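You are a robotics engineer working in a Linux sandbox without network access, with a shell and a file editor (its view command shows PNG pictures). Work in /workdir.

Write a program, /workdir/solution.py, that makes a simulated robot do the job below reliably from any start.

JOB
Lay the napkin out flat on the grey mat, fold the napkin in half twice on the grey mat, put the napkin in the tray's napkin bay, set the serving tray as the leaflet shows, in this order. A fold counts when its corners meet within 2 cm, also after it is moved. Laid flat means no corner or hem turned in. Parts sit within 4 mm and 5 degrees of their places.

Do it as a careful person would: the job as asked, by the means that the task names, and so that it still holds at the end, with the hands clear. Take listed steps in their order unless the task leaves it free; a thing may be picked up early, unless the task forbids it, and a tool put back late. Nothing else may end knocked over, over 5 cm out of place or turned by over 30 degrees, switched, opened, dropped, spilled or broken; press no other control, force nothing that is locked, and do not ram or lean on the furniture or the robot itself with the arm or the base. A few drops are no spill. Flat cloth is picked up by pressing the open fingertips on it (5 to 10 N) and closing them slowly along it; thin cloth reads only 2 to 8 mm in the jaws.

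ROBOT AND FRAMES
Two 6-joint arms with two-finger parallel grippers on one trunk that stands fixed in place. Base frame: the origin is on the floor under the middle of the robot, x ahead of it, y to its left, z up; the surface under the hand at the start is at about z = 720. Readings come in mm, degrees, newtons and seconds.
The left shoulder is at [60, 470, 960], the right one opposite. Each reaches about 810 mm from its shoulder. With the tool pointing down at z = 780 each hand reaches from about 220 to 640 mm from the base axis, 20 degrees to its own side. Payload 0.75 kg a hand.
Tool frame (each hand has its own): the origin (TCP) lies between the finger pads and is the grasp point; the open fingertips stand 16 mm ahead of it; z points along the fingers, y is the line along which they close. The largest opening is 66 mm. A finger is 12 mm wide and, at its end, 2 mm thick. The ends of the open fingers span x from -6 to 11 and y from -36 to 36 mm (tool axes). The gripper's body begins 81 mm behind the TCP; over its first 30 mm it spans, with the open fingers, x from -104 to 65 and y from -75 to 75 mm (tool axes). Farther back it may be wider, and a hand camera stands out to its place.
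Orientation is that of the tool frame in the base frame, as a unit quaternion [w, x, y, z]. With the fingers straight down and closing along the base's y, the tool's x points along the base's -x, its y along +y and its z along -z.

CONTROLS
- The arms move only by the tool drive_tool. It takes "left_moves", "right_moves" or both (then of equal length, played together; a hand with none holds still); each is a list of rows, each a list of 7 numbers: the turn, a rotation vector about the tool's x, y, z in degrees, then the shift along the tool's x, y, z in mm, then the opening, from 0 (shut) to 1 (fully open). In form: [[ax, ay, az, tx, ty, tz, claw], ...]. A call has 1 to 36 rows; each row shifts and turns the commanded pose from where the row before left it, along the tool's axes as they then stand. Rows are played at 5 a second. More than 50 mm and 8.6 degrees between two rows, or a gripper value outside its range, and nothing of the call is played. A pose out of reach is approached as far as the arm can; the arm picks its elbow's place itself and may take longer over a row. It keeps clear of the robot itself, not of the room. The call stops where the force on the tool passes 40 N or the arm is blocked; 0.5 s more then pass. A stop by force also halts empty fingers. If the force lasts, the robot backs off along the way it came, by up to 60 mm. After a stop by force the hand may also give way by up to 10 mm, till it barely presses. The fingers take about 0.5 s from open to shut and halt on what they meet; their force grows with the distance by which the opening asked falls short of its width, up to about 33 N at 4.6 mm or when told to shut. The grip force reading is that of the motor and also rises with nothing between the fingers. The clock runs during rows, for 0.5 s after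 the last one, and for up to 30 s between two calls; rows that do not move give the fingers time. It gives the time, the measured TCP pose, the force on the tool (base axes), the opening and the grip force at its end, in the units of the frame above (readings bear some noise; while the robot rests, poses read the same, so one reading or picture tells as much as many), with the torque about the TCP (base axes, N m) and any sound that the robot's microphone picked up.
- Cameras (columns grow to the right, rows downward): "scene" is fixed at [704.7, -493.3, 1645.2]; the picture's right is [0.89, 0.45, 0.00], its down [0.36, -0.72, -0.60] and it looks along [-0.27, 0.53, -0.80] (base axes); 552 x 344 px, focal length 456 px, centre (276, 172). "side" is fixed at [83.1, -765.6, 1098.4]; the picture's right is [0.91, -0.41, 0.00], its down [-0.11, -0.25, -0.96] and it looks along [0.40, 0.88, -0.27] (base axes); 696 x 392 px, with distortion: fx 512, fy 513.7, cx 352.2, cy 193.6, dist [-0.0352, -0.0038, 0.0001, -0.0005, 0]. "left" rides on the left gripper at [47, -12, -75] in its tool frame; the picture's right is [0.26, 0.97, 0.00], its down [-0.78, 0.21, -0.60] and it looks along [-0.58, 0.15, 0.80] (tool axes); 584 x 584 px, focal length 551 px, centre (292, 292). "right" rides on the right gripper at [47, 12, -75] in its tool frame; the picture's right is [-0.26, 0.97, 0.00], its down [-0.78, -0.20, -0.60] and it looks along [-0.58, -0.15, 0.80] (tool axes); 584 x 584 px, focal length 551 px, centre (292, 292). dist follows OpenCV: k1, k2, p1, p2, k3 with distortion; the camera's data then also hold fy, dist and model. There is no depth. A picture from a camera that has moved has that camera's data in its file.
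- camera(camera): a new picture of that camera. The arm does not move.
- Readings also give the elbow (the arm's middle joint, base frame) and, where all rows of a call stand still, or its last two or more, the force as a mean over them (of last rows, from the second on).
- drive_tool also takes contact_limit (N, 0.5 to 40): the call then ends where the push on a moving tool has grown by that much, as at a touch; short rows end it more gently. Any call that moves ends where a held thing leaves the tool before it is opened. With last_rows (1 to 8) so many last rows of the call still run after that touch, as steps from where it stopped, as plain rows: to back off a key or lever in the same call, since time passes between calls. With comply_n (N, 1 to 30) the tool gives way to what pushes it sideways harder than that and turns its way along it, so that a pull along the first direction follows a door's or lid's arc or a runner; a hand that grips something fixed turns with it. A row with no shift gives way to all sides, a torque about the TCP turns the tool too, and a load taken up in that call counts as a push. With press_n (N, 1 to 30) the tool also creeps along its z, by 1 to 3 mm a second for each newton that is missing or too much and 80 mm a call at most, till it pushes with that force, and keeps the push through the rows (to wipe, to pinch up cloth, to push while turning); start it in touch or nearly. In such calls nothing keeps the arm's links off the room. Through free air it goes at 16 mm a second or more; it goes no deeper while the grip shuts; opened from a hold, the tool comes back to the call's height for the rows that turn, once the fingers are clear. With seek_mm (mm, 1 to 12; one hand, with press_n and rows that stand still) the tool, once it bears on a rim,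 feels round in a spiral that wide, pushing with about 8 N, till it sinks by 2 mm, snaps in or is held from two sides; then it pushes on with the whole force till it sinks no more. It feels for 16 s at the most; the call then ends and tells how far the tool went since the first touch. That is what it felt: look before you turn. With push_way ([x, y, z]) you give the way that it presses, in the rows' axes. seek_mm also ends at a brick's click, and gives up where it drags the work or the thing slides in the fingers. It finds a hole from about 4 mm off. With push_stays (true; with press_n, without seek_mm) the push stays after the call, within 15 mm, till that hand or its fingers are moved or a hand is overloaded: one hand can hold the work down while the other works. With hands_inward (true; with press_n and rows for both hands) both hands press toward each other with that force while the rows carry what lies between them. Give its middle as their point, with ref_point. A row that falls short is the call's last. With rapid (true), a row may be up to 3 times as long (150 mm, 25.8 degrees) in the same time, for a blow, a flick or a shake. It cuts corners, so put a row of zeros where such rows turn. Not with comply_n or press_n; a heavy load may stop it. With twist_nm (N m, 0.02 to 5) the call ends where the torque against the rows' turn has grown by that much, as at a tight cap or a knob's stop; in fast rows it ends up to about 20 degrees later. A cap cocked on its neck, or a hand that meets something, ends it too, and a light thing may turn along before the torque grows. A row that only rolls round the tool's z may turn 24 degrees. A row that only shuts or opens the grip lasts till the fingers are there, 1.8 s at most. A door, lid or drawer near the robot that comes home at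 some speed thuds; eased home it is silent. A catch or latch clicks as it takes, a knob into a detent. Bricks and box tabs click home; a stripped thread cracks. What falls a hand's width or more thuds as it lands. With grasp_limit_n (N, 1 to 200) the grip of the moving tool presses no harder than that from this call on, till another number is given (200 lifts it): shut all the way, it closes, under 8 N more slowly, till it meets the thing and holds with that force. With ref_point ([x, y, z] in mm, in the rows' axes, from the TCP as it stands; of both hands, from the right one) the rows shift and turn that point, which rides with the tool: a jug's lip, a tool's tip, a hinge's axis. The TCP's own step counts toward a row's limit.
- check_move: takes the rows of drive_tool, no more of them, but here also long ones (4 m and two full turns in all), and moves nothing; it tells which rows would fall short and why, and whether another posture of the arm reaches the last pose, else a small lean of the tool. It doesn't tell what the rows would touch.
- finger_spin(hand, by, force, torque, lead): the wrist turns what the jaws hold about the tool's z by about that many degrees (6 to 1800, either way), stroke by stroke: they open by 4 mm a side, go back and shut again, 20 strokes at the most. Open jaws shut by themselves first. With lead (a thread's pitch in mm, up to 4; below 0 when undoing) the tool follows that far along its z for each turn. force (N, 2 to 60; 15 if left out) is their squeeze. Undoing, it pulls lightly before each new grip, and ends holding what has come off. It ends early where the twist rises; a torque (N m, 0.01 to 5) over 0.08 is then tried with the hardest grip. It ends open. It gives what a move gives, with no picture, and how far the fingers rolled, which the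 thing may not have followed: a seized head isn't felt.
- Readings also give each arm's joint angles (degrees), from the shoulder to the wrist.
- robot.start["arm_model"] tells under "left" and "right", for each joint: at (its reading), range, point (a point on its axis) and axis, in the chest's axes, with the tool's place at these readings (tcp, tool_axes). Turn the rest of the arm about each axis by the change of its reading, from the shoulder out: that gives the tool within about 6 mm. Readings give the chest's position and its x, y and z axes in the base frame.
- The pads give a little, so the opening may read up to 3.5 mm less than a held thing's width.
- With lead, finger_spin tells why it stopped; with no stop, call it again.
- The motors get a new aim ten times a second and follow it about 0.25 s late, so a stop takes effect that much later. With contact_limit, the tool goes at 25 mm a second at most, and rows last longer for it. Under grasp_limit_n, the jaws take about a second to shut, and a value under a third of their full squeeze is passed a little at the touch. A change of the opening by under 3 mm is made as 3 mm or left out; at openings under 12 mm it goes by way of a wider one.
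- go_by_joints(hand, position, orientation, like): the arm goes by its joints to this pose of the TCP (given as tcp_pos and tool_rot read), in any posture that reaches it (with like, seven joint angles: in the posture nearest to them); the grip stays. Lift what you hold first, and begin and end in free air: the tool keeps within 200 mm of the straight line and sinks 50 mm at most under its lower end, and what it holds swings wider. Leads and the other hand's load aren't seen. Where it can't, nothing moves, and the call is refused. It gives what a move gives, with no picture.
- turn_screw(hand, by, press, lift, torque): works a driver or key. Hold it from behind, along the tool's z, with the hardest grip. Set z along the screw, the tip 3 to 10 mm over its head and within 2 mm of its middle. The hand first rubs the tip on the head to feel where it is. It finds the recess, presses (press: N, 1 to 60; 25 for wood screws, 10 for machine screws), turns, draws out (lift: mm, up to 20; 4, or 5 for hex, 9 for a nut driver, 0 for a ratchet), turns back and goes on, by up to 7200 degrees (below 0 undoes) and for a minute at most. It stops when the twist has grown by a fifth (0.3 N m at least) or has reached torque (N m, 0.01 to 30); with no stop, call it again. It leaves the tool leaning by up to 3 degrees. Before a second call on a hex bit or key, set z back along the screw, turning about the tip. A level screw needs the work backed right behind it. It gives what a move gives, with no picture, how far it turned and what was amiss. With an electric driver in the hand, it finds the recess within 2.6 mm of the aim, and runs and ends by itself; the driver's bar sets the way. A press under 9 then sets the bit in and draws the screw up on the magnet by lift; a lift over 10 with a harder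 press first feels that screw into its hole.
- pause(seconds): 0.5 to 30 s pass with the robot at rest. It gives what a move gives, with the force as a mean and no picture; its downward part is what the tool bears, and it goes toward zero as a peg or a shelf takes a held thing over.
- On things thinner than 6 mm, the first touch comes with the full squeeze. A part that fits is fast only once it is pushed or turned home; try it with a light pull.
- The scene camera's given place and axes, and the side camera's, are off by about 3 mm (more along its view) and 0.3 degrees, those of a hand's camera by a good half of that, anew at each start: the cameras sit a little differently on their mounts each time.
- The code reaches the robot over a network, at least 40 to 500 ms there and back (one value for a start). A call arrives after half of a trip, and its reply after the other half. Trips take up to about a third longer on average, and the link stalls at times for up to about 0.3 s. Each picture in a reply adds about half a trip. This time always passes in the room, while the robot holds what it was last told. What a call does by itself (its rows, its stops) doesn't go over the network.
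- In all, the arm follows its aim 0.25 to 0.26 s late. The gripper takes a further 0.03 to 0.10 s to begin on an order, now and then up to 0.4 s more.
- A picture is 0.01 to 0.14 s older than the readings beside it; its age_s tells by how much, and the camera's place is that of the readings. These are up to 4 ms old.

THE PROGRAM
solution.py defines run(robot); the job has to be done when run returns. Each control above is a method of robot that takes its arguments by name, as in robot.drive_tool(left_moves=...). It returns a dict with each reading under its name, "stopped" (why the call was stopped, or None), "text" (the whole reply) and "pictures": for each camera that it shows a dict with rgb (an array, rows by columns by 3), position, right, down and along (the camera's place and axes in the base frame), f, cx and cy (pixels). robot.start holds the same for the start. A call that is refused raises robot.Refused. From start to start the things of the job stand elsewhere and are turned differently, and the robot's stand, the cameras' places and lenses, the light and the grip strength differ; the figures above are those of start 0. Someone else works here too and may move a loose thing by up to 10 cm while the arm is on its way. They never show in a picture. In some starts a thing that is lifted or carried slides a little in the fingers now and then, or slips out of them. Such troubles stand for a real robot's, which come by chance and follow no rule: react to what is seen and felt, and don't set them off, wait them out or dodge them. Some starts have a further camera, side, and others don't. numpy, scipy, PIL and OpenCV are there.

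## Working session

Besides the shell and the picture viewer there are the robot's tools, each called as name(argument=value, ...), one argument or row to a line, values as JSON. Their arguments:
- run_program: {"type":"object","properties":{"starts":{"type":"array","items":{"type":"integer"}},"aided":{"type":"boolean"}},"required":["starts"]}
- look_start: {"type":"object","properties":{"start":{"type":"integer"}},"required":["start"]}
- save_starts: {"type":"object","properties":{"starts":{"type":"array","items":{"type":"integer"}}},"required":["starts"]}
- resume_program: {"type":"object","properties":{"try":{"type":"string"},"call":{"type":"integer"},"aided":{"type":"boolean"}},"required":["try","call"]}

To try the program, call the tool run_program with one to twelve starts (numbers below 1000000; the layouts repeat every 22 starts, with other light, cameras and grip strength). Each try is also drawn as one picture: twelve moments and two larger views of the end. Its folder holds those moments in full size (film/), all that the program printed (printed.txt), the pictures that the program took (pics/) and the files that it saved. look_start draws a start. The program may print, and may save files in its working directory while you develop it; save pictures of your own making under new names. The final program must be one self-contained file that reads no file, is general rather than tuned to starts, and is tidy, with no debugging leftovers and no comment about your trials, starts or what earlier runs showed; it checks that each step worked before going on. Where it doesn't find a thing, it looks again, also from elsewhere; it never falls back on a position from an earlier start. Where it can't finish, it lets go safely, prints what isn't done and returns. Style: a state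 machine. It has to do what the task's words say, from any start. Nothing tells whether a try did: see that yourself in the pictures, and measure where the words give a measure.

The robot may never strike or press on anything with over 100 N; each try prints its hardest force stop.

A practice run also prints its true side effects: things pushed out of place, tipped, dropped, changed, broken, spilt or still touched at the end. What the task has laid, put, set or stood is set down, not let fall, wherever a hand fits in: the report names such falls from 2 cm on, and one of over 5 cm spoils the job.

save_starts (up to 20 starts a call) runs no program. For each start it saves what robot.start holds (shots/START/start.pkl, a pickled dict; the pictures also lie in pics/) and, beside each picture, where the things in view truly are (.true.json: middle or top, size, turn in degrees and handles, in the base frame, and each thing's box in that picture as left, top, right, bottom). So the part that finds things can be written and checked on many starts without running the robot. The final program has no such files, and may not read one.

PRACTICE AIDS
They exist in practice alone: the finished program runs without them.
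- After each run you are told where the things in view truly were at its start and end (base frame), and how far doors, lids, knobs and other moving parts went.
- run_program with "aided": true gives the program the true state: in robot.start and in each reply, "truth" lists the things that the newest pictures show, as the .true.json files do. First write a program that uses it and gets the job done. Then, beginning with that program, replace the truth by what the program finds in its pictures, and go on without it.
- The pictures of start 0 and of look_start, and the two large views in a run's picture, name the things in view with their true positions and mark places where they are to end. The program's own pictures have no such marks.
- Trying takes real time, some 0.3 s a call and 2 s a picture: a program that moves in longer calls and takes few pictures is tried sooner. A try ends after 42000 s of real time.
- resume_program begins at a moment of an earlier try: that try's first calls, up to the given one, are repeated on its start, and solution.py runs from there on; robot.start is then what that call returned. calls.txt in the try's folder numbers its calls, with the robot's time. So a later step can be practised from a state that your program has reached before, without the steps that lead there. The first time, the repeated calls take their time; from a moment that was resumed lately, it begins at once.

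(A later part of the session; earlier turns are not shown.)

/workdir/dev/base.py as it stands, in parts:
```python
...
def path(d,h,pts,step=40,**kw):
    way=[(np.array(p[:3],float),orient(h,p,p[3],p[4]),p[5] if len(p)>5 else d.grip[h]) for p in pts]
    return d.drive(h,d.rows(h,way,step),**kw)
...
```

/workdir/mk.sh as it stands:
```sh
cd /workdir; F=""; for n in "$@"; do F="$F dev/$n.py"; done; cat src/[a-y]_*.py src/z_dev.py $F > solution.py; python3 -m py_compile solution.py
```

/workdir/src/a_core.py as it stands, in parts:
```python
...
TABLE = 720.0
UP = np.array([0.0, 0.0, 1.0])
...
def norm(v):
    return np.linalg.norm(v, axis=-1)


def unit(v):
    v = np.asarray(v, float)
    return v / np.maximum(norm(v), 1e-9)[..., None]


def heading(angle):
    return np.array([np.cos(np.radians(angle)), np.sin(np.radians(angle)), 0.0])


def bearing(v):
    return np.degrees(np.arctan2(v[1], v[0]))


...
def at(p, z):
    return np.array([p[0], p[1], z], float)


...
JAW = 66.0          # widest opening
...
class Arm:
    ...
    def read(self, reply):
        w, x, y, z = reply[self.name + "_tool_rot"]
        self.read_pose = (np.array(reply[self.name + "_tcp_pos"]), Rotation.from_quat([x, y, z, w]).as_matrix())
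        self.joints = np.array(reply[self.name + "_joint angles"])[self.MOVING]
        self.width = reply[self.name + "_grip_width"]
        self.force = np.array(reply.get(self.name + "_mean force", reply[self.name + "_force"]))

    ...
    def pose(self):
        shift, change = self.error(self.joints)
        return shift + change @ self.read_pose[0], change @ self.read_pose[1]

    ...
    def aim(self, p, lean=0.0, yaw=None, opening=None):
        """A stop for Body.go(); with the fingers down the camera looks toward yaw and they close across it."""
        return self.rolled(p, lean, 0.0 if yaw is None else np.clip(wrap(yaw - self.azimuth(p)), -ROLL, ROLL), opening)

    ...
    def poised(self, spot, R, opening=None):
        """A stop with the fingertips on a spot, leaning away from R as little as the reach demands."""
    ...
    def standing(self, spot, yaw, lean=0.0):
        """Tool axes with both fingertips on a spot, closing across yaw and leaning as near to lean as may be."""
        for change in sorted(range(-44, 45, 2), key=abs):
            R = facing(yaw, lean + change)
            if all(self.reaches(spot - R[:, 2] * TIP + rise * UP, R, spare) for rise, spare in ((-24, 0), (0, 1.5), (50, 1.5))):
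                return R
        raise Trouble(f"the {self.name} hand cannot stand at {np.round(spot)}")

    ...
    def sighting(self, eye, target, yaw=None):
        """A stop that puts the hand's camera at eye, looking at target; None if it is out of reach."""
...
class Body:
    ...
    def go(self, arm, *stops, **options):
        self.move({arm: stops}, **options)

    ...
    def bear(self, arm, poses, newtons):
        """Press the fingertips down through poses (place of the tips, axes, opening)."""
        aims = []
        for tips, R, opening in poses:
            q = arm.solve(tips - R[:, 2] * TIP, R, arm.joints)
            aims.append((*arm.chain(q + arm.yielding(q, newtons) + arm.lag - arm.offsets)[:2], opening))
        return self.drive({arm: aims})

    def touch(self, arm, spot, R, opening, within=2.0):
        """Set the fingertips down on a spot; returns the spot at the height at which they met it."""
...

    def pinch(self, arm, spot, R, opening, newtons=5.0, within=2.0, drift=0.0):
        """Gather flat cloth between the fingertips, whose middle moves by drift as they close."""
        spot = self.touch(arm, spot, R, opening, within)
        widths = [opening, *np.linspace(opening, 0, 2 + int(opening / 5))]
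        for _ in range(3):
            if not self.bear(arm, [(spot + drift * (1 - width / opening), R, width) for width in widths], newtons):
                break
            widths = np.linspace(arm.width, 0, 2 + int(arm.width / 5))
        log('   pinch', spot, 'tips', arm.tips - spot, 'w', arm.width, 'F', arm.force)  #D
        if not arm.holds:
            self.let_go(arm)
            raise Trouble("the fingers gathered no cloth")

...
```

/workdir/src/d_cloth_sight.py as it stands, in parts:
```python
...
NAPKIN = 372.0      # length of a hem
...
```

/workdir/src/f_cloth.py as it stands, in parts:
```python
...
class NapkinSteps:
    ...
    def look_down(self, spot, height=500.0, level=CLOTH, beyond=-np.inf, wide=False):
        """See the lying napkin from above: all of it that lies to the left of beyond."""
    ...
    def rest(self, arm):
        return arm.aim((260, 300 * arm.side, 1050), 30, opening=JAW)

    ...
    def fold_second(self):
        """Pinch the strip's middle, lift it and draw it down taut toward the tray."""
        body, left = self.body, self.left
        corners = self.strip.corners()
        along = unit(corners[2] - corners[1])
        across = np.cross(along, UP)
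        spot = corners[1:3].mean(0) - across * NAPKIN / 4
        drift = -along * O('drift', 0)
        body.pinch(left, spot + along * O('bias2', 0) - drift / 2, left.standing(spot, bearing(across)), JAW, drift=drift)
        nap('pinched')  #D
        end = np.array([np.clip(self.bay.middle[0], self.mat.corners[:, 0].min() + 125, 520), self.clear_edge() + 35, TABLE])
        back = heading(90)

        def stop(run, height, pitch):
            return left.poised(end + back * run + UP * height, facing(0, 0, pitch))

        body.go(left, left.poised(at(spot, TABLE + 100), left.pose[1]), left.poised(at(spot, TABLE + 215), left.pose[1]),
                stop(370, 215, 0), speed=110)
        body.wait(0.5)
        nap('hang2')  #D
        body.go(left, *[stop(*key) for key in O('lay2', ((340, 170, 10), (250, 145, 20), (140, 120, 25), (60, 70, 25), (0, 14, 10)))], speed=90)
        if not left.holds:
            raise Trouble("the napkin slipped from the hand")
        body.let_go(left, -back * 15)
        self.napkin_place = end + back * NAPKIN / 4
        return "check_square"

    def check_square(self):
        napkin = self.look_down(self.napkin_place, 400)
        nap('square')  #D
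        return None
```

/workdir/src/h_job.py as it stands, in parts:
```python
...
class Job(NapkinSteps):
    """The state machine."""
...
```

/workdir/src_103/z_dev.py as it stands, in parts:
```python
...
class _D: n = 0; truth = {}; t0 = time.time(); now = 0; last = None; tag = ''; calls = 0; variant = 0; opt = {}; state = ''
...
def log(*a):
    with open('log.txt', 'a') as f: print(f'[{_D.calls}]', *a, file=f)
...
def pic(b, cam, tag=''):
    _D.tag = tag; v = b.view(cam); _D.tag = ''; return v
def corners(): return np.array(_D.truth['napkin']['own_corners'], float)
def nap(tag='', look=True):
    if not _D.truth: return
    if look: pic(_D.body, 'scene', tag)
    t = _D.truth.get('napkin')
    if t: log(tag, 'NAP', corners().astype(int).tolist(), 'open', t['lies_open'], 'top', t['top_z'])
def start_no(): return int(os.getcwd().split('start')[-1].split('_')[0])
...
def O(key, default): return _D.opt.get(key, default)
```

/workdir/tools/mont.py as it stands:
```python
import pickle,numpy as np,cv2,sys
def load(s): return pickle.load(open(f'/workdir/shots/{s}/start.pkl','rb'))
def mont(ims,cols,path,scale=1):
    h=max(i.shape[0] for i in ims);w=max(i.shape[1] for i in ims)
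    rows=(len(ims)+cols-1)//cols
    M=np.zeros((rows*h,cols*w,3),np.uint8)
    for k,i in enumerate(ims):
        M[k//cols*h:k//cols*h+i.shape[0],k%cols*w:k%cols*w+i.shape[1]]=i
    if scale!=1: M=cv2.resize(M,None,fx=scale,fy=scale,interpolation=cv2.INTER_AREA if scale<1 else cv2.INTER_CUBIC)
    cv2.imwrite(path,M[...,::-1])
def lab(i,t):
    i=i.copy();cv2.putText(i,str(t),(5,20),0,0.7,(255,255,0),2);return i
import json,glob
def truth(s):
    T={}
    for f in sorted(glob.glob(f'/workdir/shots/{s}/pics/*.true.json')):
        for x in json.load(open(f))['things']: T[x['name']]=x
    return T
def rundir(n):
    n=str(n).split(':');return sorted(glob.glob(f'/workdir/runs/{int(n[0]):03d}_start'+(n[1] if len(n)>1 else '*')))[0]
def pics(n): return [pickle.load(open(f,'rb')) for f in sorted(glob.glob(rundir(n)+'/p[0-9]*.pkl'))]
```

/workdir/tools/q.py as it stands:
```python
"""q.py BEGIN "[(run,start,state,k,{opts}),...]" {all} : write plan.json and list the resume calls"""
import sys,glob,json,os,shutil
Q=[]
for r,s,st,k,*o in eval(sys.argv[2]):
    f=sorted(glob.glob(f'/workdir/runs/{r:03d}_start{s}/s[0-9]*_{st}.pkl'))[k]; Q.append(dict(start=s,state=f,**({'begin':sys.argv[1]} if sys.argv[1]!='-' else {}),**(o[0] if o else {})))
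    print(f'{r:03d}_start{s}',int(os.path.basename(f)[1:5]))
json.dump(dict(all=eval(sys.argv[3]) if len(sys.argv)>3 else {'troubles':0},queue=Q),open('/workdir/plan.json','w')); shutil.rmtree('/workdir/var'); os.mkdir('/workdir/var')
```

View /workdir/view/m.png

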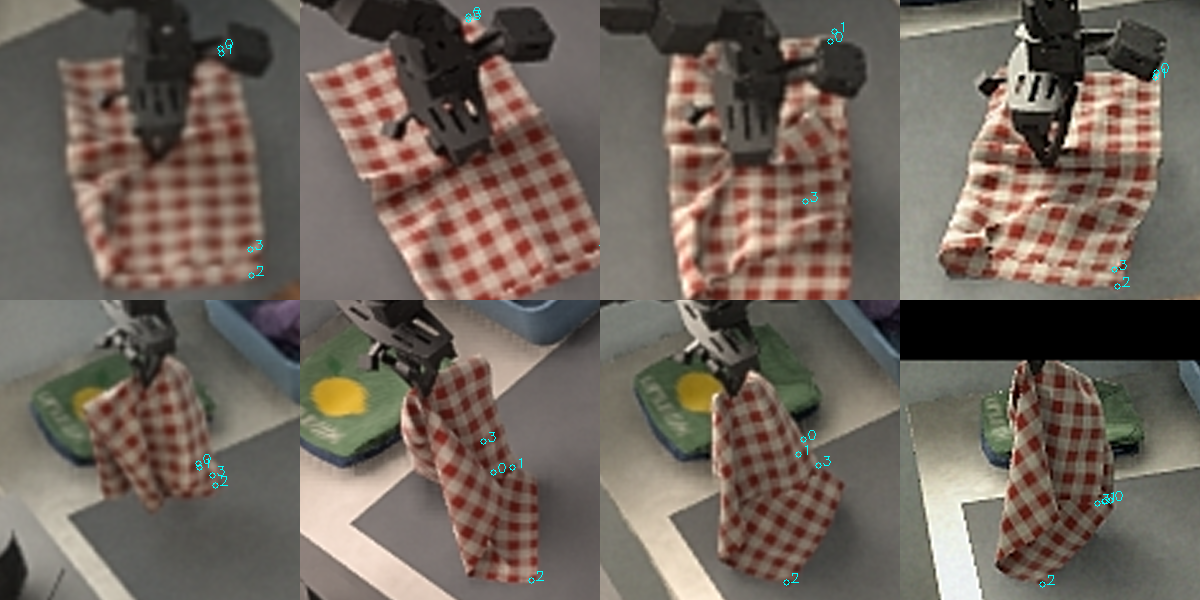

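```bash
cd /workdir && python3 - <<'E'
s=open('src/a_core.py').read()
s=s.replace("def pinch(self, arm, spot, R, opening, newtons=5.0, within=2.0, drift=0.0):","def pinch(self, arm, spot, R, opening, newtons=5.0, within=2.0, drift=0.0, rate=5.0):")
s=s.replace("widths = [opening, *np.linspace(opening, 0, 2 + int(opening / 5))]","widths = [opening, *np.linspace(opening, 0, 2 + int(opening / rate))]")
open('src/a_core.py','w').write(s)
s=open('src/f_cloth.py').read()
s=s.replace("spot = corners[1:3].mean(0) - across * NAPKIN / 4","spot = corners[1:3].mean(0) - across * O('in2', NAPKIN / 4)")
s=s.replace("left.standing(spot, bearing(across)), JAW, drift=drift)","left.standing(spot, bearing(across)), O('open2', JAW), O('n2', 5), drift=drift, rate=O('rate2', 5))")
s=s.replace('''        napkin = self.look_down(self.napkin_place, 400)
        nap('square')  #D''','''        napkin = self.look_down(self.napkin_place, 400)
        nap('square', False)  #D''')
open('src/f_cloth.py','w').write(s)
s=open('src/z_dev.py').read()
s=s.replace("'top', t['top_z'])","'top', t['top_z'], 'gaps', gaps())")
s=s.replace("def nap(","""def gaps():
    c = corners(); return [int(norm(c[i] - c[j])) for i, j in ((0, 1), (1, 2), (2, 3), (3, 0), (0, 2), (1, 3))]
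def nap(""")
open('src/z_dev.py','w').write(s)
E
cat > tools/f2.sh <<'E'
# f2.sh runs... : options and corner gaps
for r in "$@"; do for d in /workdir/runs/${r}_*; do echo -n "$(basename $d) "; grep -h -E "options|gaps|pinch |!!|Error|STOP|SHORT" $d/log.txt | sed -E "s/^\[[0-9]+\] *//; s/options.*pkl',?//; s/NAP.*gaps//; s/pinch .* w ([0-9.]+) F.*/w \1/; s/['{}]//g; s/, /,/g" | grep -v '^seen' | tr '\n' '|'; echo; done; done
E
sh mk.sh main; python3 tools/q.py - "[(110,6,'fold_second',0,o) for o in ({'rate2':22},{'n2':13},{'n2':13,'rate2':22},{'n2':2},{'in2':135})]"
```

```text
110_start6 218
110_start6 218
110_start6 218
110_start6 218
110_start6 218
```

resume_program(
  try="110_start6",
  call=218,
  aided=true,
)

```text
start 6: the program ran to its end; ended at 445 s after 17 calls; force stops 0; side effects: none; picture: runs/111_start6/film.png
truly, at the start (base frame, mm): napkin middle [356.0, -28.0, 747.0], its own corners [[263.0, 68.0, 727.0], [301.0, -100.0, 727.0], [350.0, -38.0, 797.0], [444.0, 70.0, 727.0]], 21% lying open; grey mat top [518.0, 370.0, 720.0], turned -90.0 degrees; tray's napkin bay top [345.0, -21.0, 726.0], turned -89.0 degrees; serving tray middle [385.0, -20.0, 730.0], turned -89.0 degrees; oil cruet middle [603.0, -199.0, 767.0], turned 83.0 degrees; yellow stopper middle [549.0, -279.0, 733.0], turned 86.0 degrees; salt pot middle [442.0, -247.0, 743.0], turned -38.0 degrees; blue lid middle [480.0, -364.0, 732.0], turned -91.0 degrees; oregano pot middle [357.0, -249.0, 743.0], turned -5.0 degrees; green lid middle [341.0, -349.0, 732.0], turned -11.0 degrees; pepper pot middle [275.0, -221.0, 743.0], turned 3.0 degrees; black lid middle [250.0, -316.0, 732.0], turned 95.0 degrees; caper jar middle [443.0, -525.0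, 753.0], turned -90.0 degrees; olive oil tin middle [312.0, -525.0, 740.0], turned 0.0 degrees; sea salt box middle [533.0, -520.0, 740.0], turned -86.0 degrees; shipping label middle [593.0, -645.0, 795.0], turned -90.0 degrees
truly, at the end (base frame, mm): napkin middle [376.0, 293.0, 734.0], its own corners [[413.0, 352.0, 738.0], [455.0, 330.0, 727.0], [311.0, 274.0, 721.0], [329.0, 454.0, 731.0]], 25% lying open; grey mat top [518.0, 370.0, 720.0], turned -90.0 degrees; tray's napkin bay top [345.0, -21.0, 726.0], turned -89.0 degrees; serving tray middle [385.0, -20.0, 730.0], turned -89.0 degrees; oil cruet middle [603.0, -199.0, 767.0], turned 83.0 degrees; yellow stopper middle [549.0, -279.0, 733.0], turned 86.0 degrees; salt pot middle [442.0, -247.0, 743.0], turned -38.0 degrees; blue lid middle [480.0, -364.0, 732.0], turned -91.0 degrees; oregano pot middle [357.0, -249.0, 743.0], turned -5.0 degrees; green lid middle [341.0, -349.0, 732.0], turned -11.0 degrees; pepper pot middle [275.0, -221.0, 743.0], turned 3.0 degrees; black lid middle [250.0, -316.0, 732.0], turned 95.0 degrees; olive oil tin middle [312.0, -525.0, 740.0], turned 0.0 degrees; caper jar middle [443.0, -525.0, 753.0], turned -90.0 degrees
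truly, parts that move: brown carton left wall turns from 90 (shut) to 0 (open) degrees: 2 at the start, 2 to 2 on the way, 2 at the end
```

resume_program(
  try="110_start6",
  call=218,
  aided=true,
)

```text
start 6: the program ran to its end; ended at 447 s after 17 calls; force stops 0; side effects: none; picture: runs/112_start6/film.png
truly, at the start (base frame, mm): napkin middle [356.0, -28.0, 747.0], its own corners [[263.0, 68.0, 727.0], [301.0, -100.0, 727.0], [350.0, -38.0, 797.0], [444.0, 70.0, 727.0]], 21% lying open; grey mat top [518.0, 370.0, 720.0], turned -90.0 degrees; tray's napkin bay top [345.0, -21.0, 726.0], turned -89.0 degrees; serving tray middle [385.0, -20.0, 730.0], turned -89.0 degrees; oil cruet middle [603.0, -199.0, 767.0], turned 83.0 degrees; yellow stopper middle [549.0, -279.0, 733.0], turned 86.0 degrees; salt pot middle [442.0, -247.0, 743.0], turned -38.0 degrees; blue lid middle [480.0, -364.0, 732.0], turned -91.0 degrees; oregano pot middle [357.0, -249.0, 743.0], turned -5.0 degrees; green lid middle [341.0, -349.0, 732.0], turned -11.0 degrees; pepper pot middle [275.0, -221.0, 743.0], turned 3.0 degrees; black lid middle [250.0, -316.0, 732.0], turned 95.0 degrees; caper jar middle [443.0, -525.0, 753.0], turned -90.0 degrees; olive oil tin middle [312.0, -525.0, 740.0], turned 0.0 degrees; sea salt box middle [533.0, -520.0, 740.0], turned -86.0 degrees; shipping label middle [593.0, -645.0, 795.0], turned -90.0 degrees
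truly, at the end (base frame, mm): napkin middle [386.0, 298.0, 734.0], its own corners [[410.0, 359.0, 741.0], [417.0, 341.0, 724.0], [316.0, 300.0, 721.0], [462.0, 445.0, 721.0]], 26% lying open; grey mat top [518.0, 370.0, 720.0], turned -90.0 degrees; tray's napkin bay top [345.0, -21.0, 726.0], turned -89.0 degrees; serving tray middle [385.0, -20.0, 730.0], turned -89.0 degrees; oil cruet middle [603.0, -199.0, 767.0], turned 83.0 degrees; yellow stopper middle [549.0, -279.0, 733.0], turned 86.0 degrees; salt pot middle [442.0, -247.0, 743.0], turned -38.0 degrees; blue lid middle [480.0, -364.0, 732.0], turned -91.0 degrees; oregano pot middle [357.0, -249.0, 743.0], turned -5.0 degrees; green lid middle [341.0, -349.0, 732.0], turned -11.0 degrees; pepper pot middle [275.0, -221.0, 743.0], turned 3.0 degrees; black lid middle [250.0, -316.0, 732.0], turned 95.0 degrees; olive oil tin middle [312.0, -525.0, 740.0], turned 0.0 degrees; caper jar middle [443.0, -525.0, 753.0], turned -90.0 degrees
```

resume_program(
  try="110_start6",
  call=218,
  aided=true,
)

```text
start 6: the program ran to its end; ended at 445 s after 17 calls; force stops 0; side effects: none; picture: runs/113_start6/film.png
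truly, at the start (base frame, mm): napkin middle [356.0, -28.0, 747.0], its own corners [[263.0, 68.0, 727.0], [301.0, -100.0, 727.0], [350.0, -38.0, 797.0], [444.0, 70.0, 727.0]], 21% lying open; grey mat top [518.0, 370.0, 720.0], turned -90.0 degrees; tray's napkin bay top [345.0, -21.0, 726.0], turned -89.0 degrees; serving tray middle [385.0, -20.0, 730.0], turned -89.0 degrees; oil cruet middle [603.0, -199.0, 767.0], turned 83.0 degrees; yellow stopper middle [549.0, -279.0, 733.0], turned 86.0 degrees; salt pot middle [442.0, -247.0, 743.0], turned -38.0 degrees; blue lid middle [480.0, -364.0, 732.0], turned -91.0 degrees; oregano pot middle [357.0, -249.0, 743.0], turned -5.0 degrees; green lid middle [341.0, -349.0, 732.0], turned -11.0 degrees; pepper pot middle [275.0, -221.0, 743.0], turned 3.0 degrees; black lid middle [250.0, -316.0, 732.0], turned 95.0 degrees; caper jar middle [443.0, -525.0, 753.0], turned -90.0 degrees; olive oil tin middle [312.0, -525.0, 740.0], turned 0.0 degrees; sea salt box middle [533.0, -520.0, 740.0], turned -86.0 degrees; shipping label middle [593.0, -645.0, 795.0], turned -90.0 degrees
truly, at the end (base frame, mm): napkin middle [386.0, 297.0, 731.0], its own corners [[423.0, 363.0, 728.0], [471.0, 313.0, 726.0], [333.0, 303.0, 721.0], [453.0, 453.0, 721.0]], 29% lying open; grey mat top [518.0, 370.0, 720.0], turned -90.0 degrees; tray's napkin bay top [345.0, -21.0, 726.0], turned -89.0 degrees; serving tray middle [385.0, -20.0, 730.0], turned -89.0 degrees; oil cruet middle [603.0, -199.0, 767.0], turned 83.0 degrees; yellow stopper middle [549.0, -279.0, 733.0], turned 86.0 degrees; salt pot middle [442.0, -247.0, 743.0], turned -38.0 degrees; blue lid middle [480.0, -364.0, 732.0], turned -91.0 degrees; oregano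 pot middle [357.0, -249.0, 743.0], turned -5.0 degrees; green lid middle [341.0, -349.0, 732.0], turned -11.0 degrees; pepper pot middle [275.0, -221.0, 743.0], turned 3.0 degrees; black lid middle [250.0, -316.0, 732.0], turned 95.0 degrees; olive oil tin middle [312.0, -525.0, 740.0], turned 0.0 degrees; caper jar middle [443.0, -525.0, 753.0], turned -90.0 degrees
```

resume_program(
  try="110_start6",
  call=218,
  aided=true,
)

```text
start 6: the program ran to its end; ended at 447 s after 17 calls; force stops 0; side effects: none; picture: runs/114_start6/film.png
truly, at the start (base frame, mm): napkin middle [356.0, -28.0, 747.0], its own corners [[263.0, 68.0, 727.0], [301.0, -100.0, 727.0], [350.0, -38.0, 797.0], [444.0, 70.0, 727.0]], 21% lying open; grey mat top [518.0, 370.0, 720.0], turned -90.0 degrees; tray's napkin bay top [345.0, -21.0, 726.0], turned -89.0 degrees; serving tray middle [385.0, -20.0, 730.0], turned -89.0 degrees; oil cruet middle [603.0, -199.0, 767.0], turned 83.0 degrees; yellow stopper middle [549.0, -279.0, 733.0], turned 86.0 degrees; salt pot middle [442.0, -247.0, 743.0], turned -38.0 degrees; blue lid middle [480.0, -364.0, 732.0], turned -91.0 degrees; oregano pot middle [357.0, -249.0, 743.0], turned -5.0 degrees; green lid middle [341.0, -349.0, 732.0], turned -11.0 degrees; pepper pot middle [275.0, -221.0, 743.0], turned 3.0 degrees; black lid middle [250.0, -316.0, 732.0], turned 95.0 degrees; caper jar middle [443.0, -525.0, 753.0], turned -90.0 degrees; olive oil tin middle [312.0, -525.0, 740.0], turned 0.0 degrees; sea salt box middle [533.0, -520.0, 740.0], turned -86.0 degrees; shipping label middle [593.0, -645.0, 795.0], turned -90.0 degrees
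truly, at the end (base frame, mm): napkin middle [374.0, 298.0, 731.0], its own corners [[449.0, 354.0, 733.0], [480.0, 315.0, 728.0], [299.0, 313.0, 721.0], [314.0, 461.0, 728.0]], 30% lying open; grey mat top [518.0, 370.0, 720.0], turned -90.0 degrees; tray's napkin bay top [345.0, -21.0, 726.0], turned -89.0 degrees; serving tray middle [385.0, -20.0, 730.0], turned -89.0 degrees; oil cruet middle [603.0, -199.0, 767.0], turned 83.0 degrees; yellow stopper middle [549.0, -279.0, 733.0], turned 86.0 degrees; salt pot middle [442.0, -247.0, 743.0], turned -38.0 degrees; blue lid middle [480.0, -364.0, 732.0], turned -91.0 degrees; oregano pot middle [357.0, -249.0, 743.0], turned -5.0 degrees; green lid middle [341.0, -349.0, 732.0], turned -11.0 degrees; pepper pot middle [275.0, -221.0, 743.0], turned 3.0 degrees; black lid middle [250.0, -316.0, 732.0], turned 95.0 degrees; olive oil tin middle [312.0, -525.0, 740.0], turned 0.0 degrees; caper jar middle [443.0, -525.0, 753.0], turned -90.0 degrees
```

resume_program(
  try="110_start6",
  call=218,
  aided=true,
)

```text
start 6: the program ran to its end; ended at 446 s after 17 calls; force stops 0; side effects: none; picture: runs/115_start6/film.png
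truly, at the start (base frame, mm): napkin middle [356.0, -28.0, 747.0], its own corners [[263.0, 68.0, 727.0], [301.0, -100.0, 727.0], [350.0, -38.0, 797.0], [444.0, 70.0, 727.0]], 21% lying open; grey mat top [518.0, 370.0, 720.0], turned -90.0 degrees; tray's napkin bay top [345.0, -21.0, 726.0], turned -89.0 degrees; serving tray middle [385.0, -20.0, 730.0], turned -89.0 degrees; oil cruet middle [603.0, -199.0, 767.0], turned 83.0 degrees; yellow stopper middle [549.0, -279.0, 733.0], turned 86.0 degrees; salt pot middle [442.0, -247.0, 743.0], turned -38.0 degrees; blue lid middle [480.0, -364.0, 732.0], turned -91.0 degrees; oregano pot middle [357.0, -249.0, 743.0], turned -5.0 degrees; green lid middle [341.0, -349.0, 732.0], turned -11.0 degrees; pepper pot middle [275.0, -221.0, 743.0], turned 3.0 degrees; black lid middle [250.0, -316.0, 732.0], turned 95.0 degrees; caper jar middle [443.0, -525.0, 753.0], turned -90.0 degrees; olive oil tin middle [312.0, -525.0, 740.0], turned 0.0 degrees; sea salt box middle [533.0, -520.0, 740.0], turned -86.0 degrees; shipping label middle [593.0, -645.0, 795.0], turned -90.0 degrees
truly, at the end (base frame, mm): napkin middle [370.0, 288.0, 729.0], its own corners [[361.0, 378.0, 736.0], [390.0, 317.0, 721.0], [292.0, 374.0, 721.0], [329.0, 432.0, 723.0]], 26% lying open; grey mat top [518.0, 370.0, 720.0], turned -90.0 degrees; tray's napkin bay top [345.0, -21.0, 726.0], turned -89.0 degrees; serving tray middle [385.0, -20.0, 730.0], turned -89.0 degrees; oil cruet middle [603.0, -199.0, 767.0], turned 83.0 degrees; yellow stopper middle [549.0, -279.0, 733.0], turned 86.0 degrees; salt pot middle [442.0, -247.0, 743.0], turned -38.0 degrees; blue lid middle [480.0, -364.0, 732.0], turned -91.0 degrees; oregano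 pot middle [357.0, -249.0, 743.0], turned -5.0 degrees; green lid middle [341.0, -349.0, 732.0], turned -11.0 degrees; pepper pot middle [275.0, -221.0, 743.0], turned 3.0 degrees; black lid middle [250.0, -316.0, 732.0], turned 95.0 degrees; olive oil tin middle [312.0, -525.0, 740.0], turned 0.0 degrees; caper jar middle [443.0, -525.0, 753.0], turned -90.0 degrees
```

```bash
cd /workdir && sh tools/f2.sh 111 112 113 114 115
```

```text
111_start6  rate2: 22|w 10.1|pinched  [323,14,334,3,338,320]|hang2  [37,182,252,89,165,88]|square  [48,154,181,132,129,176]|
112_start6  n2: 13|w 9.9|pinched  [323,13,331,5,336,318]|hang2  [38,151,218,88,154,85]|square  [25,109,205,102,112,113]|
113_start6  n2: 13,rate2: 22|w 10.1|pinched  [323,12,331,5,335,319]|hang2  [37,163,215,64,168,71]|square  [69,138,192,95,108,141]|
114_start6  n2: 2|w 9.5|pinched  [325,14,335,4,339,321]|hang2  [29,172,251,83,175,105]|square  [50,181,148,172,155,221]|
115_start6  in2: 135|w 9.9|pinched  [347,12,353,6,359,342]|hang2  [36,84,147,53,94,72]|square  [69,113,68,64,70,130]|
```

```bash
cd /workdir && python3 - <<'E'
import sys;sys.path.insert(0,'/workdir/tools')
from geo import *
P=pics('110:6'); a=[p for p in P if p['tag']=='near!']; b=[p for p in P if p['tag']=='round!']
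Q=pics('110:19'); c=[p for p in Q if p['tag']=='near!']
ims=[a[-1]['rgb'],c[0]['rgb']]
mont([cv2.resize(i,(640,640),interpolation=cv2.INTER_CUBIC) for i in ims],2,'/workdir/view/m.png')
E
```

```text
(no output)
```

View /workdir/view/m.png

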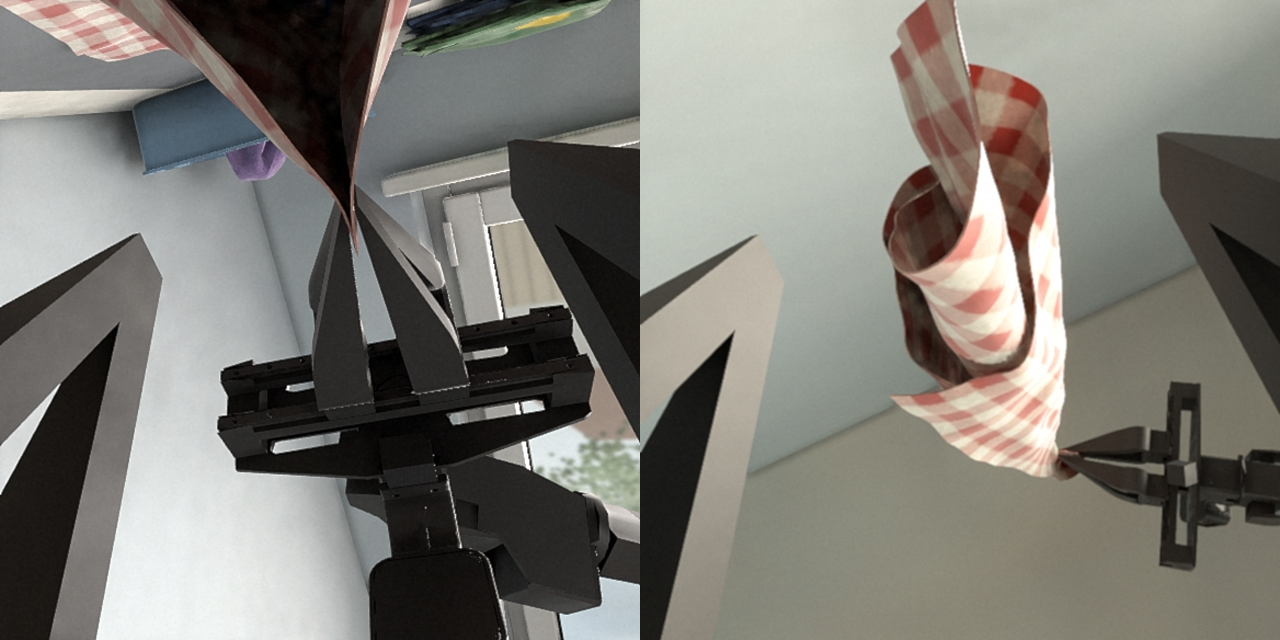

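```bash
cd /workdir && cat > dev/main.py <<'E'
def inspect(self):
    body, left, right = self.body, self.left, self.right
    corners = self.strip.corners()
    along = unit(corners[2] - corners[1]); across = np.cross(along, UP)
    spot = corners[1:3].mean(0) - across * O('in2', NAPKIN / 4) + along * O('bias2', 0)
    body.pinch(left, spot, left.standing(spot, bearing(across)), O('open2', JAW), O('n2', 5), rate=O('rate2', 5))
    nap('pinched'); pic(body, left, 'own')
    for h in (15, 30, 60, 100, 160, 230):
        body.go(left, left.poised(at(spot, TABLE + h), left.pose[1]), speed=110)
        nap(f'h{h}'); log('   w', left.width, _D.last['left_grip_force'], 'dist', norm(globals()['corners']() - left.tips))
    p = np.array([400., 130, 1050])
    for yaw in (-120, 60):
        body.go(left, left.aim(p, 0, yaw))
        body.go(right, right.sighting(left.tips - heading(60) * 190 - 20 * UP, left.tips - 10 * UP))
        pic(body, right, 'see')
        body.go(right, self.rest(right))
Job.inspect = inspect
E
sh mk.sh main; python3 tools/q.py inspect "[(110,6,'fold_second',0,{})]"
```

```text
110_start6 218
```

resume_program(
  try="110_start6",
  call=218,
  aided=true,
)

```text
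start 6: the program crashed; ended at 413 s after 0 calls; force stops 0; side effects: none; picture: runs/116_start6/film.png
truly, at the start (base frame, mm): napkin middle [356.0, -28.0, 747.0], its own corners [[263.0, 68.0, 727.0], [301.0, -100.0, 727.0], [350.0, -38.0, 797.0], [444.0, 70.0, 727.0]], 21% lying open; grey mat top [518.0, 370.0, 720.0], turned -90.0 degrees; tray's napkin bay top [345.0, -21.0, 726.0], turned -89.0 degrees; serving tray middle [385.0, -20.0, 730.0], turned -89.0 degrees; oil cruet middle [603.0, -199.0, 767.0], turned 83.0 degrees; yellow stopper middle [549.0, -279.0, 733.0], turned 86.0 degrees; salt pot middle [442.0, -247.0, 743.0], turned -38.0 degrees; blue lid middle [480.0, -364.0, 732.0], turned -91.0 degrees; oregano pot middle [357.0, -249.0, 743.0], turned -5.0 degrees; green lid middle [341.0, -349.0, 732.0], turned -11.0 degrees; pepper pot middle [275.0, -221.0, 743.0], turned 3.0 degrees; black lid middle [250.0, -316.0, 732.0], turned 95.0 degrees; caper jar middle [443.0, -525.0, 753.0], turned -90.0 degrees; olive oil tin middle [312.0, -525.0, 740.0], turned 0.0 degrees; sea salt box middle [533.0, -520.0, 740.0], turned -86.0 degrees; shipping label middle [593.0, -645.0, 795.0], turned -90.0 degrees
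truly, at the end (base frame, mm): napkin middle [470.0, 377.0, 722.0], its own corners [[629.0, 511.0, 721.0], [472.0, 175.0, 722.0], [464.0, 168.0, 721.0], [623.0, 504.0, 721.0]], 51% lying open; grey mat top [518.0, 370.0, 720.0], turned -90.0 degrees; tray's napkin bay top [345.0, -21.0, 726.0], turned -89.0 degrees; serving tray middle [385.0, -20.0, 730.0], turned -89.0 degrees; oil cruet middle [603.0, -199.0, 767.0], turned 83.0 degrees; yellow stopper middle [549.0, -279.0, 733.0], turned 86.0 degrees; salt pot middle [442.0, -247.0, 743.0], turned -38.0 degrees; blue lid middle [480.0, -364.0, 732.0], turned -91.0 degrees; oregano pot middle [357.0, -249.0, 743.0], turned -5.0 degrees; green lid middle [341.0, -349.0, 732.0], turned -11.0 degrees; pepper pot middle [275.0, -221.0, 743.0], turned 3.0 degrees; black lid middle [250.0, -316.0, 732.0], turned 95.0 degrees; olive oil tin middle [312.0, -525.0, 740.0], turned 0.0 degrees; caper jar middle [443.0, -525.0, 753.0], turned -90.0 degrees
Traceback (most recent call last):
KeyError: 'run'
```

```bash
cd /workdir && cut -c1-170 runs/116_start6/log.txt | grep -v options; python3 - <<'E'
import sys;sys.path.insert(0,'/workdir/tools')
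from geo import *
P=pics('116:6'); a=[p['rgb'] for p in P if p['tag']=='see']
mont(a,2,'/workdir/view/m.png')
E
```

```text
cut: runs/116_start6/log.txt: No such file or directory
Traceback (most recent call last):
  File "<stdin>", line 4, in <module>
  File "/workdir/tools/mont.py", line 4, in mont
    h=max(i.shape[0] for i in ims);w=max(i.shape[1] for i in ims)
ValueError: max() iterable argument is empty
```

View /workdir/view/m.png

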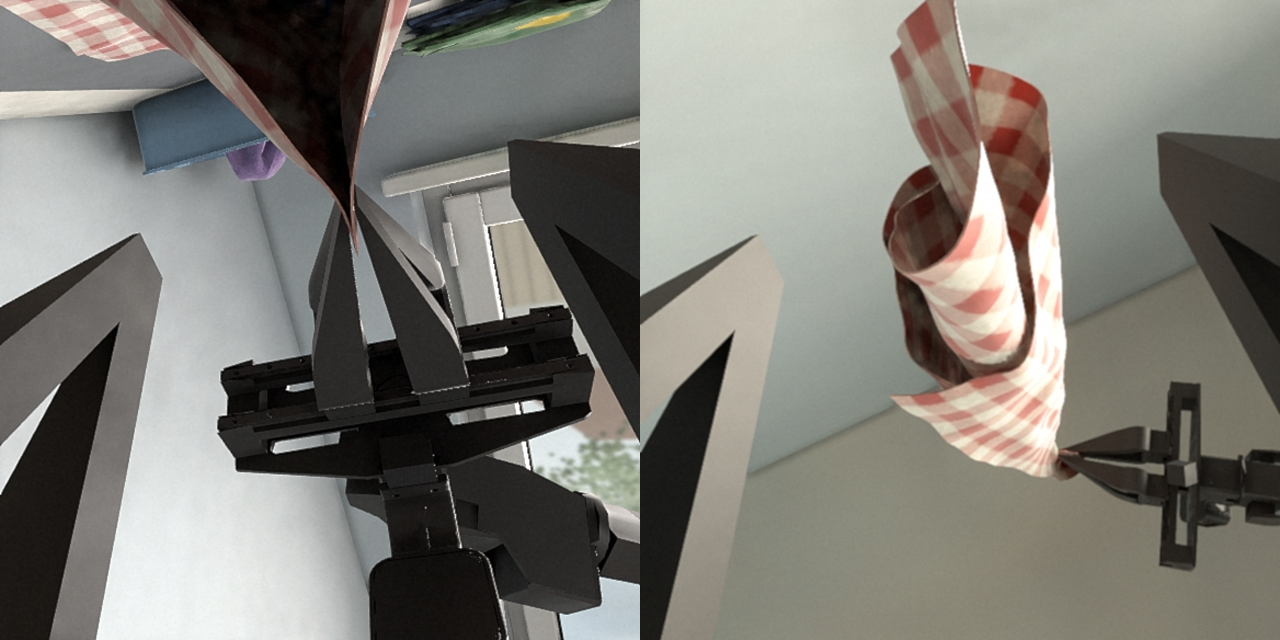

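```bash
cd /workdir && mv dev/main.py dev/x.py && sed -n '/^def order():/,$p' runs/115_start6/solution.py > dev/main.py && head -3 dev/main.py && sh mk.sh main x; python3 tools/q.py inspect "[(110,6,'fold_second',0,{})]"
```

```text
def order():
    """options of this run; resumed runs take theirs in turn from the queue"""
    plan = json.load(open('/workdir/plan.json')); opt = dict(plan.get('all', {}))
110_start6 218
```

resume_program(
  try="110_start6",
  call=218,
  aided=true,
)

```text
start 6: the program ran to its end; ended at 459 s after 28 calls; force stops 0; side effects: table napkin is still touched; picture: runs/117_start6/film.png
truly, at the start (base frame, mm): napkin middle [356.0, -28.0, 747.0], its own corners [[263.0, 68.0, 727.0], [301.0, -100.0, 727.0], [350.0, -38.0, 797.0], [444.0, 70.0, 727.0]], 21% lying open; grey mat top [518.0, 370.0, 720.0], turned -90.0 degrees; tray's napkin bay top [345.0, -21.0, 726.0], turned -89.0 degrees; serving tray middle [385.0, -20.0, 730.0], turned -89.0 degrees; oil cruet middle [603.0, -199.0, 767.0], turned 83.0 degrees; yellow stopper middle [549.0, -279.0, 733.0], turned 86.0 degrees; salt pot middle [442.0, -247.0, 743.0], turned -38.0 degrees; blue lid middle [480.0, -364.0, 732.0], turned -91.0 degrees; oregano pot middle [357.0, -249.0, 743.0], turned -5.0 degrees; green lid middle [341.0, -349.0, 732.0], turned -11.0 degrees; pepper pot middle [275.0, -221.0, 743.0], turned 3.0 degrees; black lid middle [250.0, -316.0, 732.0], turned 95.0 degrees; caper jar middle [443.0, -525.0, 753.0], turned -90.0 degrees; olive oil tin middle [312.0, -525.0, 740.0], turned 0.0 degrees; sea salt box middle [533.0, -520.0, 740.0], turned -86.0 degrees; shipping label middle [593.0, -645.0, 795.0], turned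 -90.0 degrees
truly, at the end (base frame, mm): napkin middle [386.0, 127.0, 890.0], its own corners [[412.0, 173.0, 839.0], [414.0, 171.0, 854.0], [412.0, 88.0, 727.0], [328.0, 141.0, 730.0]], 11% lying open; grey mat top [518.0, 370.0, 720.0], turned -90.0 degrees; tray's napkin bay top [345.0, -21.0, 726.0], turned -89.0 degrees; serving tray middle [385.0, -20.0, 730.0], turned -89.0 degrees; oil cruet middle [603.0, -199.0, 767.0], turned 83.0 degrees; yellow stopper middle [549.0, -279.0, 733.0], turned 86.0 degrees; salt pot middle [442.0, -247.0, 743.0], turned -38.0 degrees; blue lid middle [480.0, -364.0, 732.0], turned -91.0 degrees; oregano pot middle [357.0, -249.0, 743.0], turned -5.0 degrees; green lid middle [341.0, -349.0, 732.0], turned -11.0 degrees; pepper pot middle [275.0, -221.0, 743.0], turned 3.0 degrees; black lid middle [250.0, -316.0, 732.0], turned 95.0 degrees; olive oil tin middle [312.0, -525.0, 740.0], turned 0.0 degrees; caper jar middle [443.0, -525.0, 753.0], turned -90.0 degrees
```

```bash
cd /workdir && cut -c1-170 runs/117_start6/log.txt | grep -v options; python3 - <<'E'
import sys;sys.path.insert(0,'/workdir/tools')
from geo import *
P=pics('117:6'); a=[p['rgb'] for p in P if p['tag']=='see']
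mont(a,2,'/workdir/view/m.png')
E
```

```text
[218] == inspect t=0 real=0
[224]    pinch [482.6 375.  723.3] tips [-0.1  2.  -0.3] w 9.9 F [-0.6  1.3 10.8]
[225] pinched NAP [[617, 491, 721], [478, 197, 722], [470, 186, 721], [615, 487, 721]] open 0.45 top 755.0 gaps [325, 13, 334, 4, 338, 320]
[228] h15 NAP [[619, 491, 721], [480, 200, 721], [471, 188, 721], [616, 487, 721]] open 0.45 top 752.0 gaps [322, 15, 332, 5, 337, 317]
[228]    w 9.1 23.7 dist [178.2 181.5 193.6 173.4]
[230] h30 NAP [[619, 491, 721], [481, 203, 721], [472, 190, 721], [616, 487, 721]] open 0.45 top 757.0 gaps [319, 15, 330, 5, 334, 314]
[230]    w 9.1 24.5 dist [177.4 180.5 193.6 172.6]
[232] h60 NAP [[619, 488, 721], [488, 214, 721], [470, 191, 721], [616, 487, 721]] open 0.43 top 782.0 gaps [303, 29, 330, 3, 332, 301]
[232]    w 9.1 23.9 dist [181.7 174.4 196.7 178.8]
[234] h100 NAP [[616, 451, 721], [502, 244, 721], [468, 191, 721], [616, 487, 725]] open 0.4 top 821.0 gaps [236, 62, 330, 36, 299, 268]
[234]    w 9.1 24.3 dist [175.  164.2 209.9 190.3]
[236] h160 NAP [[573, 375, 721], [519, 309, 722], [457, 194, 721], [604, 494, 725]] open 0.34 top 882.0 gaps [85, 130, 334, 123, 214, 203]
[236]    w 9.1 23.7 dist [173.  166.5 238.5 219.7]
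[238] h230 NAP [[515, 363, 746], [511, 350, 763], [415, 249, 721], [540, 492, 725]] open 0.18 top 951.0 gaps [21, 145, 273, 133, 153, 149]
[238]    w 9.1 23.9 dist [193.9 178.2 261.2 246.3]
[246] == end t=458.9 real=211
```

View /workdir/view/m.png

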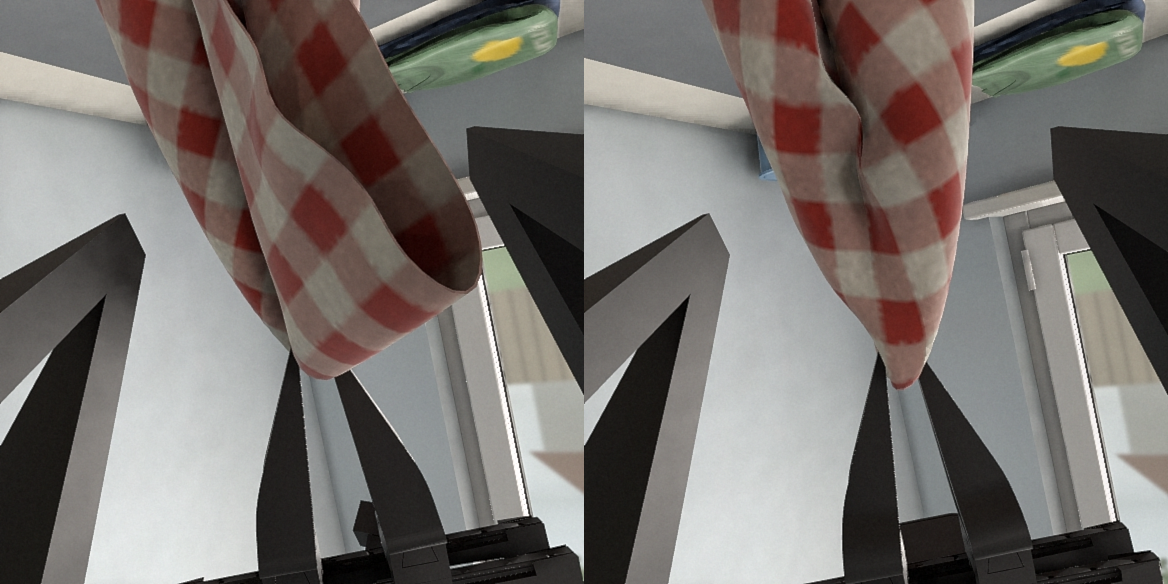

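```bash
cd /workdir && python3 - <<'E'
s=open('src/a_core.py').read()
a=s.index('    def pinch('); b=s.index("        log('   pinch'")
s=s[:a]+'''    def pinch(self, arm, spot, R, opening, newtons=5.0, within=2.0, first=None):
        """Gather flat cloth between the fingertips; several layers are first pushed up into a ridge."""
        spot = self.touch(arm, spot, R, first or opening, within)
        if first:
            ridge = O('ridge', 16)
            self.bear(arm, [(spot, R, width) for width in [first, *np.linspace(first, ridge, 10)]], newtons)
            self.bear(arm, [(spot + UP * rise, R, width) for rise, width in ((6, ridge), (12, ridge), (12, ridge), (12, opening), (12, opening), (6, opening))], 0)
            nap('ridge')  #D
            self.bear(arm, [(spot, R, opening)] * 2, newtons)
        widths = [opening, *np.linspace(opening, 0, 2 + int(opening / 5))]
        for _ in range(3):
            if not self.bear(arm, [(spot, R, width) for width in widths], newtons):
                break
            widths = np.linspace(arm.width, 0, 2 + int(arm.width / 5))
'''+s[b:]
open('src/a_core.py','w').write(s)
s=open('src/f_cloth.py').read()
s=s.replace("        drift = -along * O('drift', 0)\n","")
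s=s.replace("spot + along * O('bias2', 0) - drift / 2, left.standing(spot, bearing(across)), O('open2', JAW), O('n2', 5), drift=drift, rate=O('rate2', 5))","spot + along * O('bias2', 0), left.standing(spot, bearing(across)), O('open2', JAW), O('n2', 5), first=O('first2', JAW))")
s=s.replace("left.poised(at(spot, TABLE + 215), left.pose[1]),\n                stop(370, 215, 0)","left.poised(at(spot, TABLE + 215), left.pose[1]),\n                stop(370, 215, 0)")
open('src/f_cloth.py','w').write(s)
E
sh mk.sh main; python3 tools/q.py - "[(110,6,'fold_second',0,o) for o in ({},{'open2':48},{'first2':0,'bias2':6})]"
```

```text
110_start6 218
110_start6 218
110_start6 218
```

resume_program(
  try="110_start6",
  call=218,
  aided=true,
)

```text
start 6: the program ran to its end; ended at 465 s after 22 calls; force stops 0; side effects: none; picture: runs/118_start6/film.png
truly, at the start (base frame, mm): napkin middle [356.0, -28.0, 747.0], its own corners [[263.0, 68.0, 727.0], [301.0, -100.0, 727.0], [350.0, -38.0, 797.0], [444.0, 70.0, 727.0]], 21% lying open; grey mat top [518.0, 370.0, 720.0], turned -90.0 degrees; tray's napkin bay top [345.0, -21.0, 726.0], turned -89.0 degrees; serving tray middle [385.0, -20.0, 730.0], turned -89.0 degrees; oil cruet middle [603.0, -199.0, 767.0], turned 83.0 degrees; yellow stopper middle [549.0, -279.0, 733.0], turned 86.0 degrees; salt pot middle [442.0, -247.0, 743.0], turned -38.0 degrees; blue lid middle [480.0, -364.0, 732.0], turned -91.0 degrees; oregano pot middle [357.0, -249.0, 743.0], turned -5.0 degrees; green lid middle [341.0, -349.0, 732.0], turned -11.0 degrees; pepper pot middle [275.0, -221.0, 743.0], turned 3.0 degrees; black lid middle [250.0, -316.0, 732.0], turned 95.0 degrees; caper jar middle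 [443.0, -525.0, 753.0], turned -90.0 degrees; olive oil tin middle [312.0, -525.0, 740.0], turned 0.0 degrees; sea salt box middle [533.0, -520.0, 740.0], turned -86.0 degrees; shipping label middle [593.0, -645.0, 795.0], turned -90.0 degrees
truly, at the end (base frame, mm): napkin middle [378.0, 239.0, 728.0], its own corners [[460.0, 340.0, 723.0], [456.0, 290.0, 720.0], [458.0, 330.0, 721.0], [459.0, 339.0, 722.0]], 25% lying open; grey mat top [518.0, 370.0, 720.0], turned -90.0 degrees; tray's napkin bay top [345.0, -21.0, 726.0], turned -89.0 degrees; serving tray middle [385.0, -20.0, 730.0], turned -89.0 degrees; oil cruet middle [603.0, -199.0, 767.0], turned 83.0 degrees; yellow stopper middle [549.0, -279.0, 733.0], turned 86.0 degrees; salt pot middle [442.0, -247.0, 743.0], turned -38.0 degrees; blue lid middle [480.0, -364.0, 732.0], turned -91.0 degrees; oregano pot middle [357.0, -249.0, 743.0], turned -5.0 degrees; green lid middle [341.0, -349.0, 732.0], turned -11.0 degrees; pepper pot middle [275.0, -221.0, 743.0], turned 3.0 degrees; black lid middle [250.0, -316.0, 732.0], turned 95.0 degrees; olive oil tin middle [312.0, -525.0, 740.0], turned 0.0 degrees; caper jar middle [443.0, -525.0, 753.0], turned -90.0 degrees
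```

resume_program(
  try="110_start6",
  call=218,
  aided=true,
)

```text
start 6: the program ran to its end; ended at 458 s after 22 calls; force stops 0; side effects: none; picture: runs/119_start6/film.png
truly, at the start (base frame, mm): napkin middle [356.0, -28.0, 747.0], its own corners [[263.0, 68.0, 727.0], [301.0, -100.0, 727.0], [350.0, -38.0, 797.0], [444.0, 70.0, 727.0]], 21% lying open; grey mat top [518.0, 370.0, 720.0], turned -90.0 degrees; tray's napkin bay top [345.0, -21.0, 726.0], turned -89.0 degrees; serving tray middle [385.0, -20.0, 730.0], turned -89.0 degrees; oil cruet middle [603.0, -199.0, 767.0], turned 83.0 degrees; yellow stopper middle [549.0, -279.0, 733.0], turned 86.0 degrees; salt pot middle [442.0, -247.0, 743.0], turned -38.0 degrees; blue lid middle [480.0, -364.0, 732.0], turned -91.0 degrees; oregano pot middle [357.0, -249.0, 743.0], turned -5.0 degrees; green lid middle [341.0, -349.0, 732.0], turned -11.0 degrees; pepper pot middle [275.0, -221.0, 743.0], turned 3.0 degrees; black lid middle [250.0, -316.0, 732.0], turned 95.0 degrees; caper jar middle [443.0, -525.0, 753.0], turned -90.0 degrees; olive oil tin middle [312.0, -525.0, 740.0], turned 0.0 degrees; sea salt box middle [533.0, -520.0, 740.0], turned -86.0 degrees; shipping label middle [593.0, -645.0, 795.0], turned -90.0 degrees
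truly, at the end (base frame, mm): napkin middle [377.0, 239.0, 729.0], its own corners [[458.0, 339.0, 721.0], [462.0, 298.0, 721.0], [443.0, 325.0, 721.0], [460.0, 335.0, 721.0]], 26% lying open; grey mat top [518.0, 370.0, 720.0], turned -90.0 degrees; tray's napkin bay top [345.0, -21.0, 726.0], turned -89.0 degrees; serving tray middle [385.0, -20.0, 730.0], turned -89.0 degrees; oil cruet middle [603.0, -199.0, 767.0], turned 83.0 degrees; yellow stopper middle [549.0, -279.0, 733.0], turned 86.0 degrees; salt pot middle [442.0, -247.0, 743.0], turned -38.0 degrees; blue lid middle [480.0, -364.0, 732.0], turned -91.0 degrees; oregano pot middle [357.0, -249.0, 743.0], turned -5.0 degrees; green lid middle [341.0, -349.0, 732.0], turned -11.0 degrees; pepper pot middle [275.0, -221.0, 743.0], turned 3.0 degrees; black lid middle [250.0, -316.0, 732.0], turned 95.0 degrees; olive oil tin middle [312.0, -525.0, 740.0], turned 0.0 degrees; caper jar middle [443.0, -525.0, 753.0], turned -90.0 degrees
```

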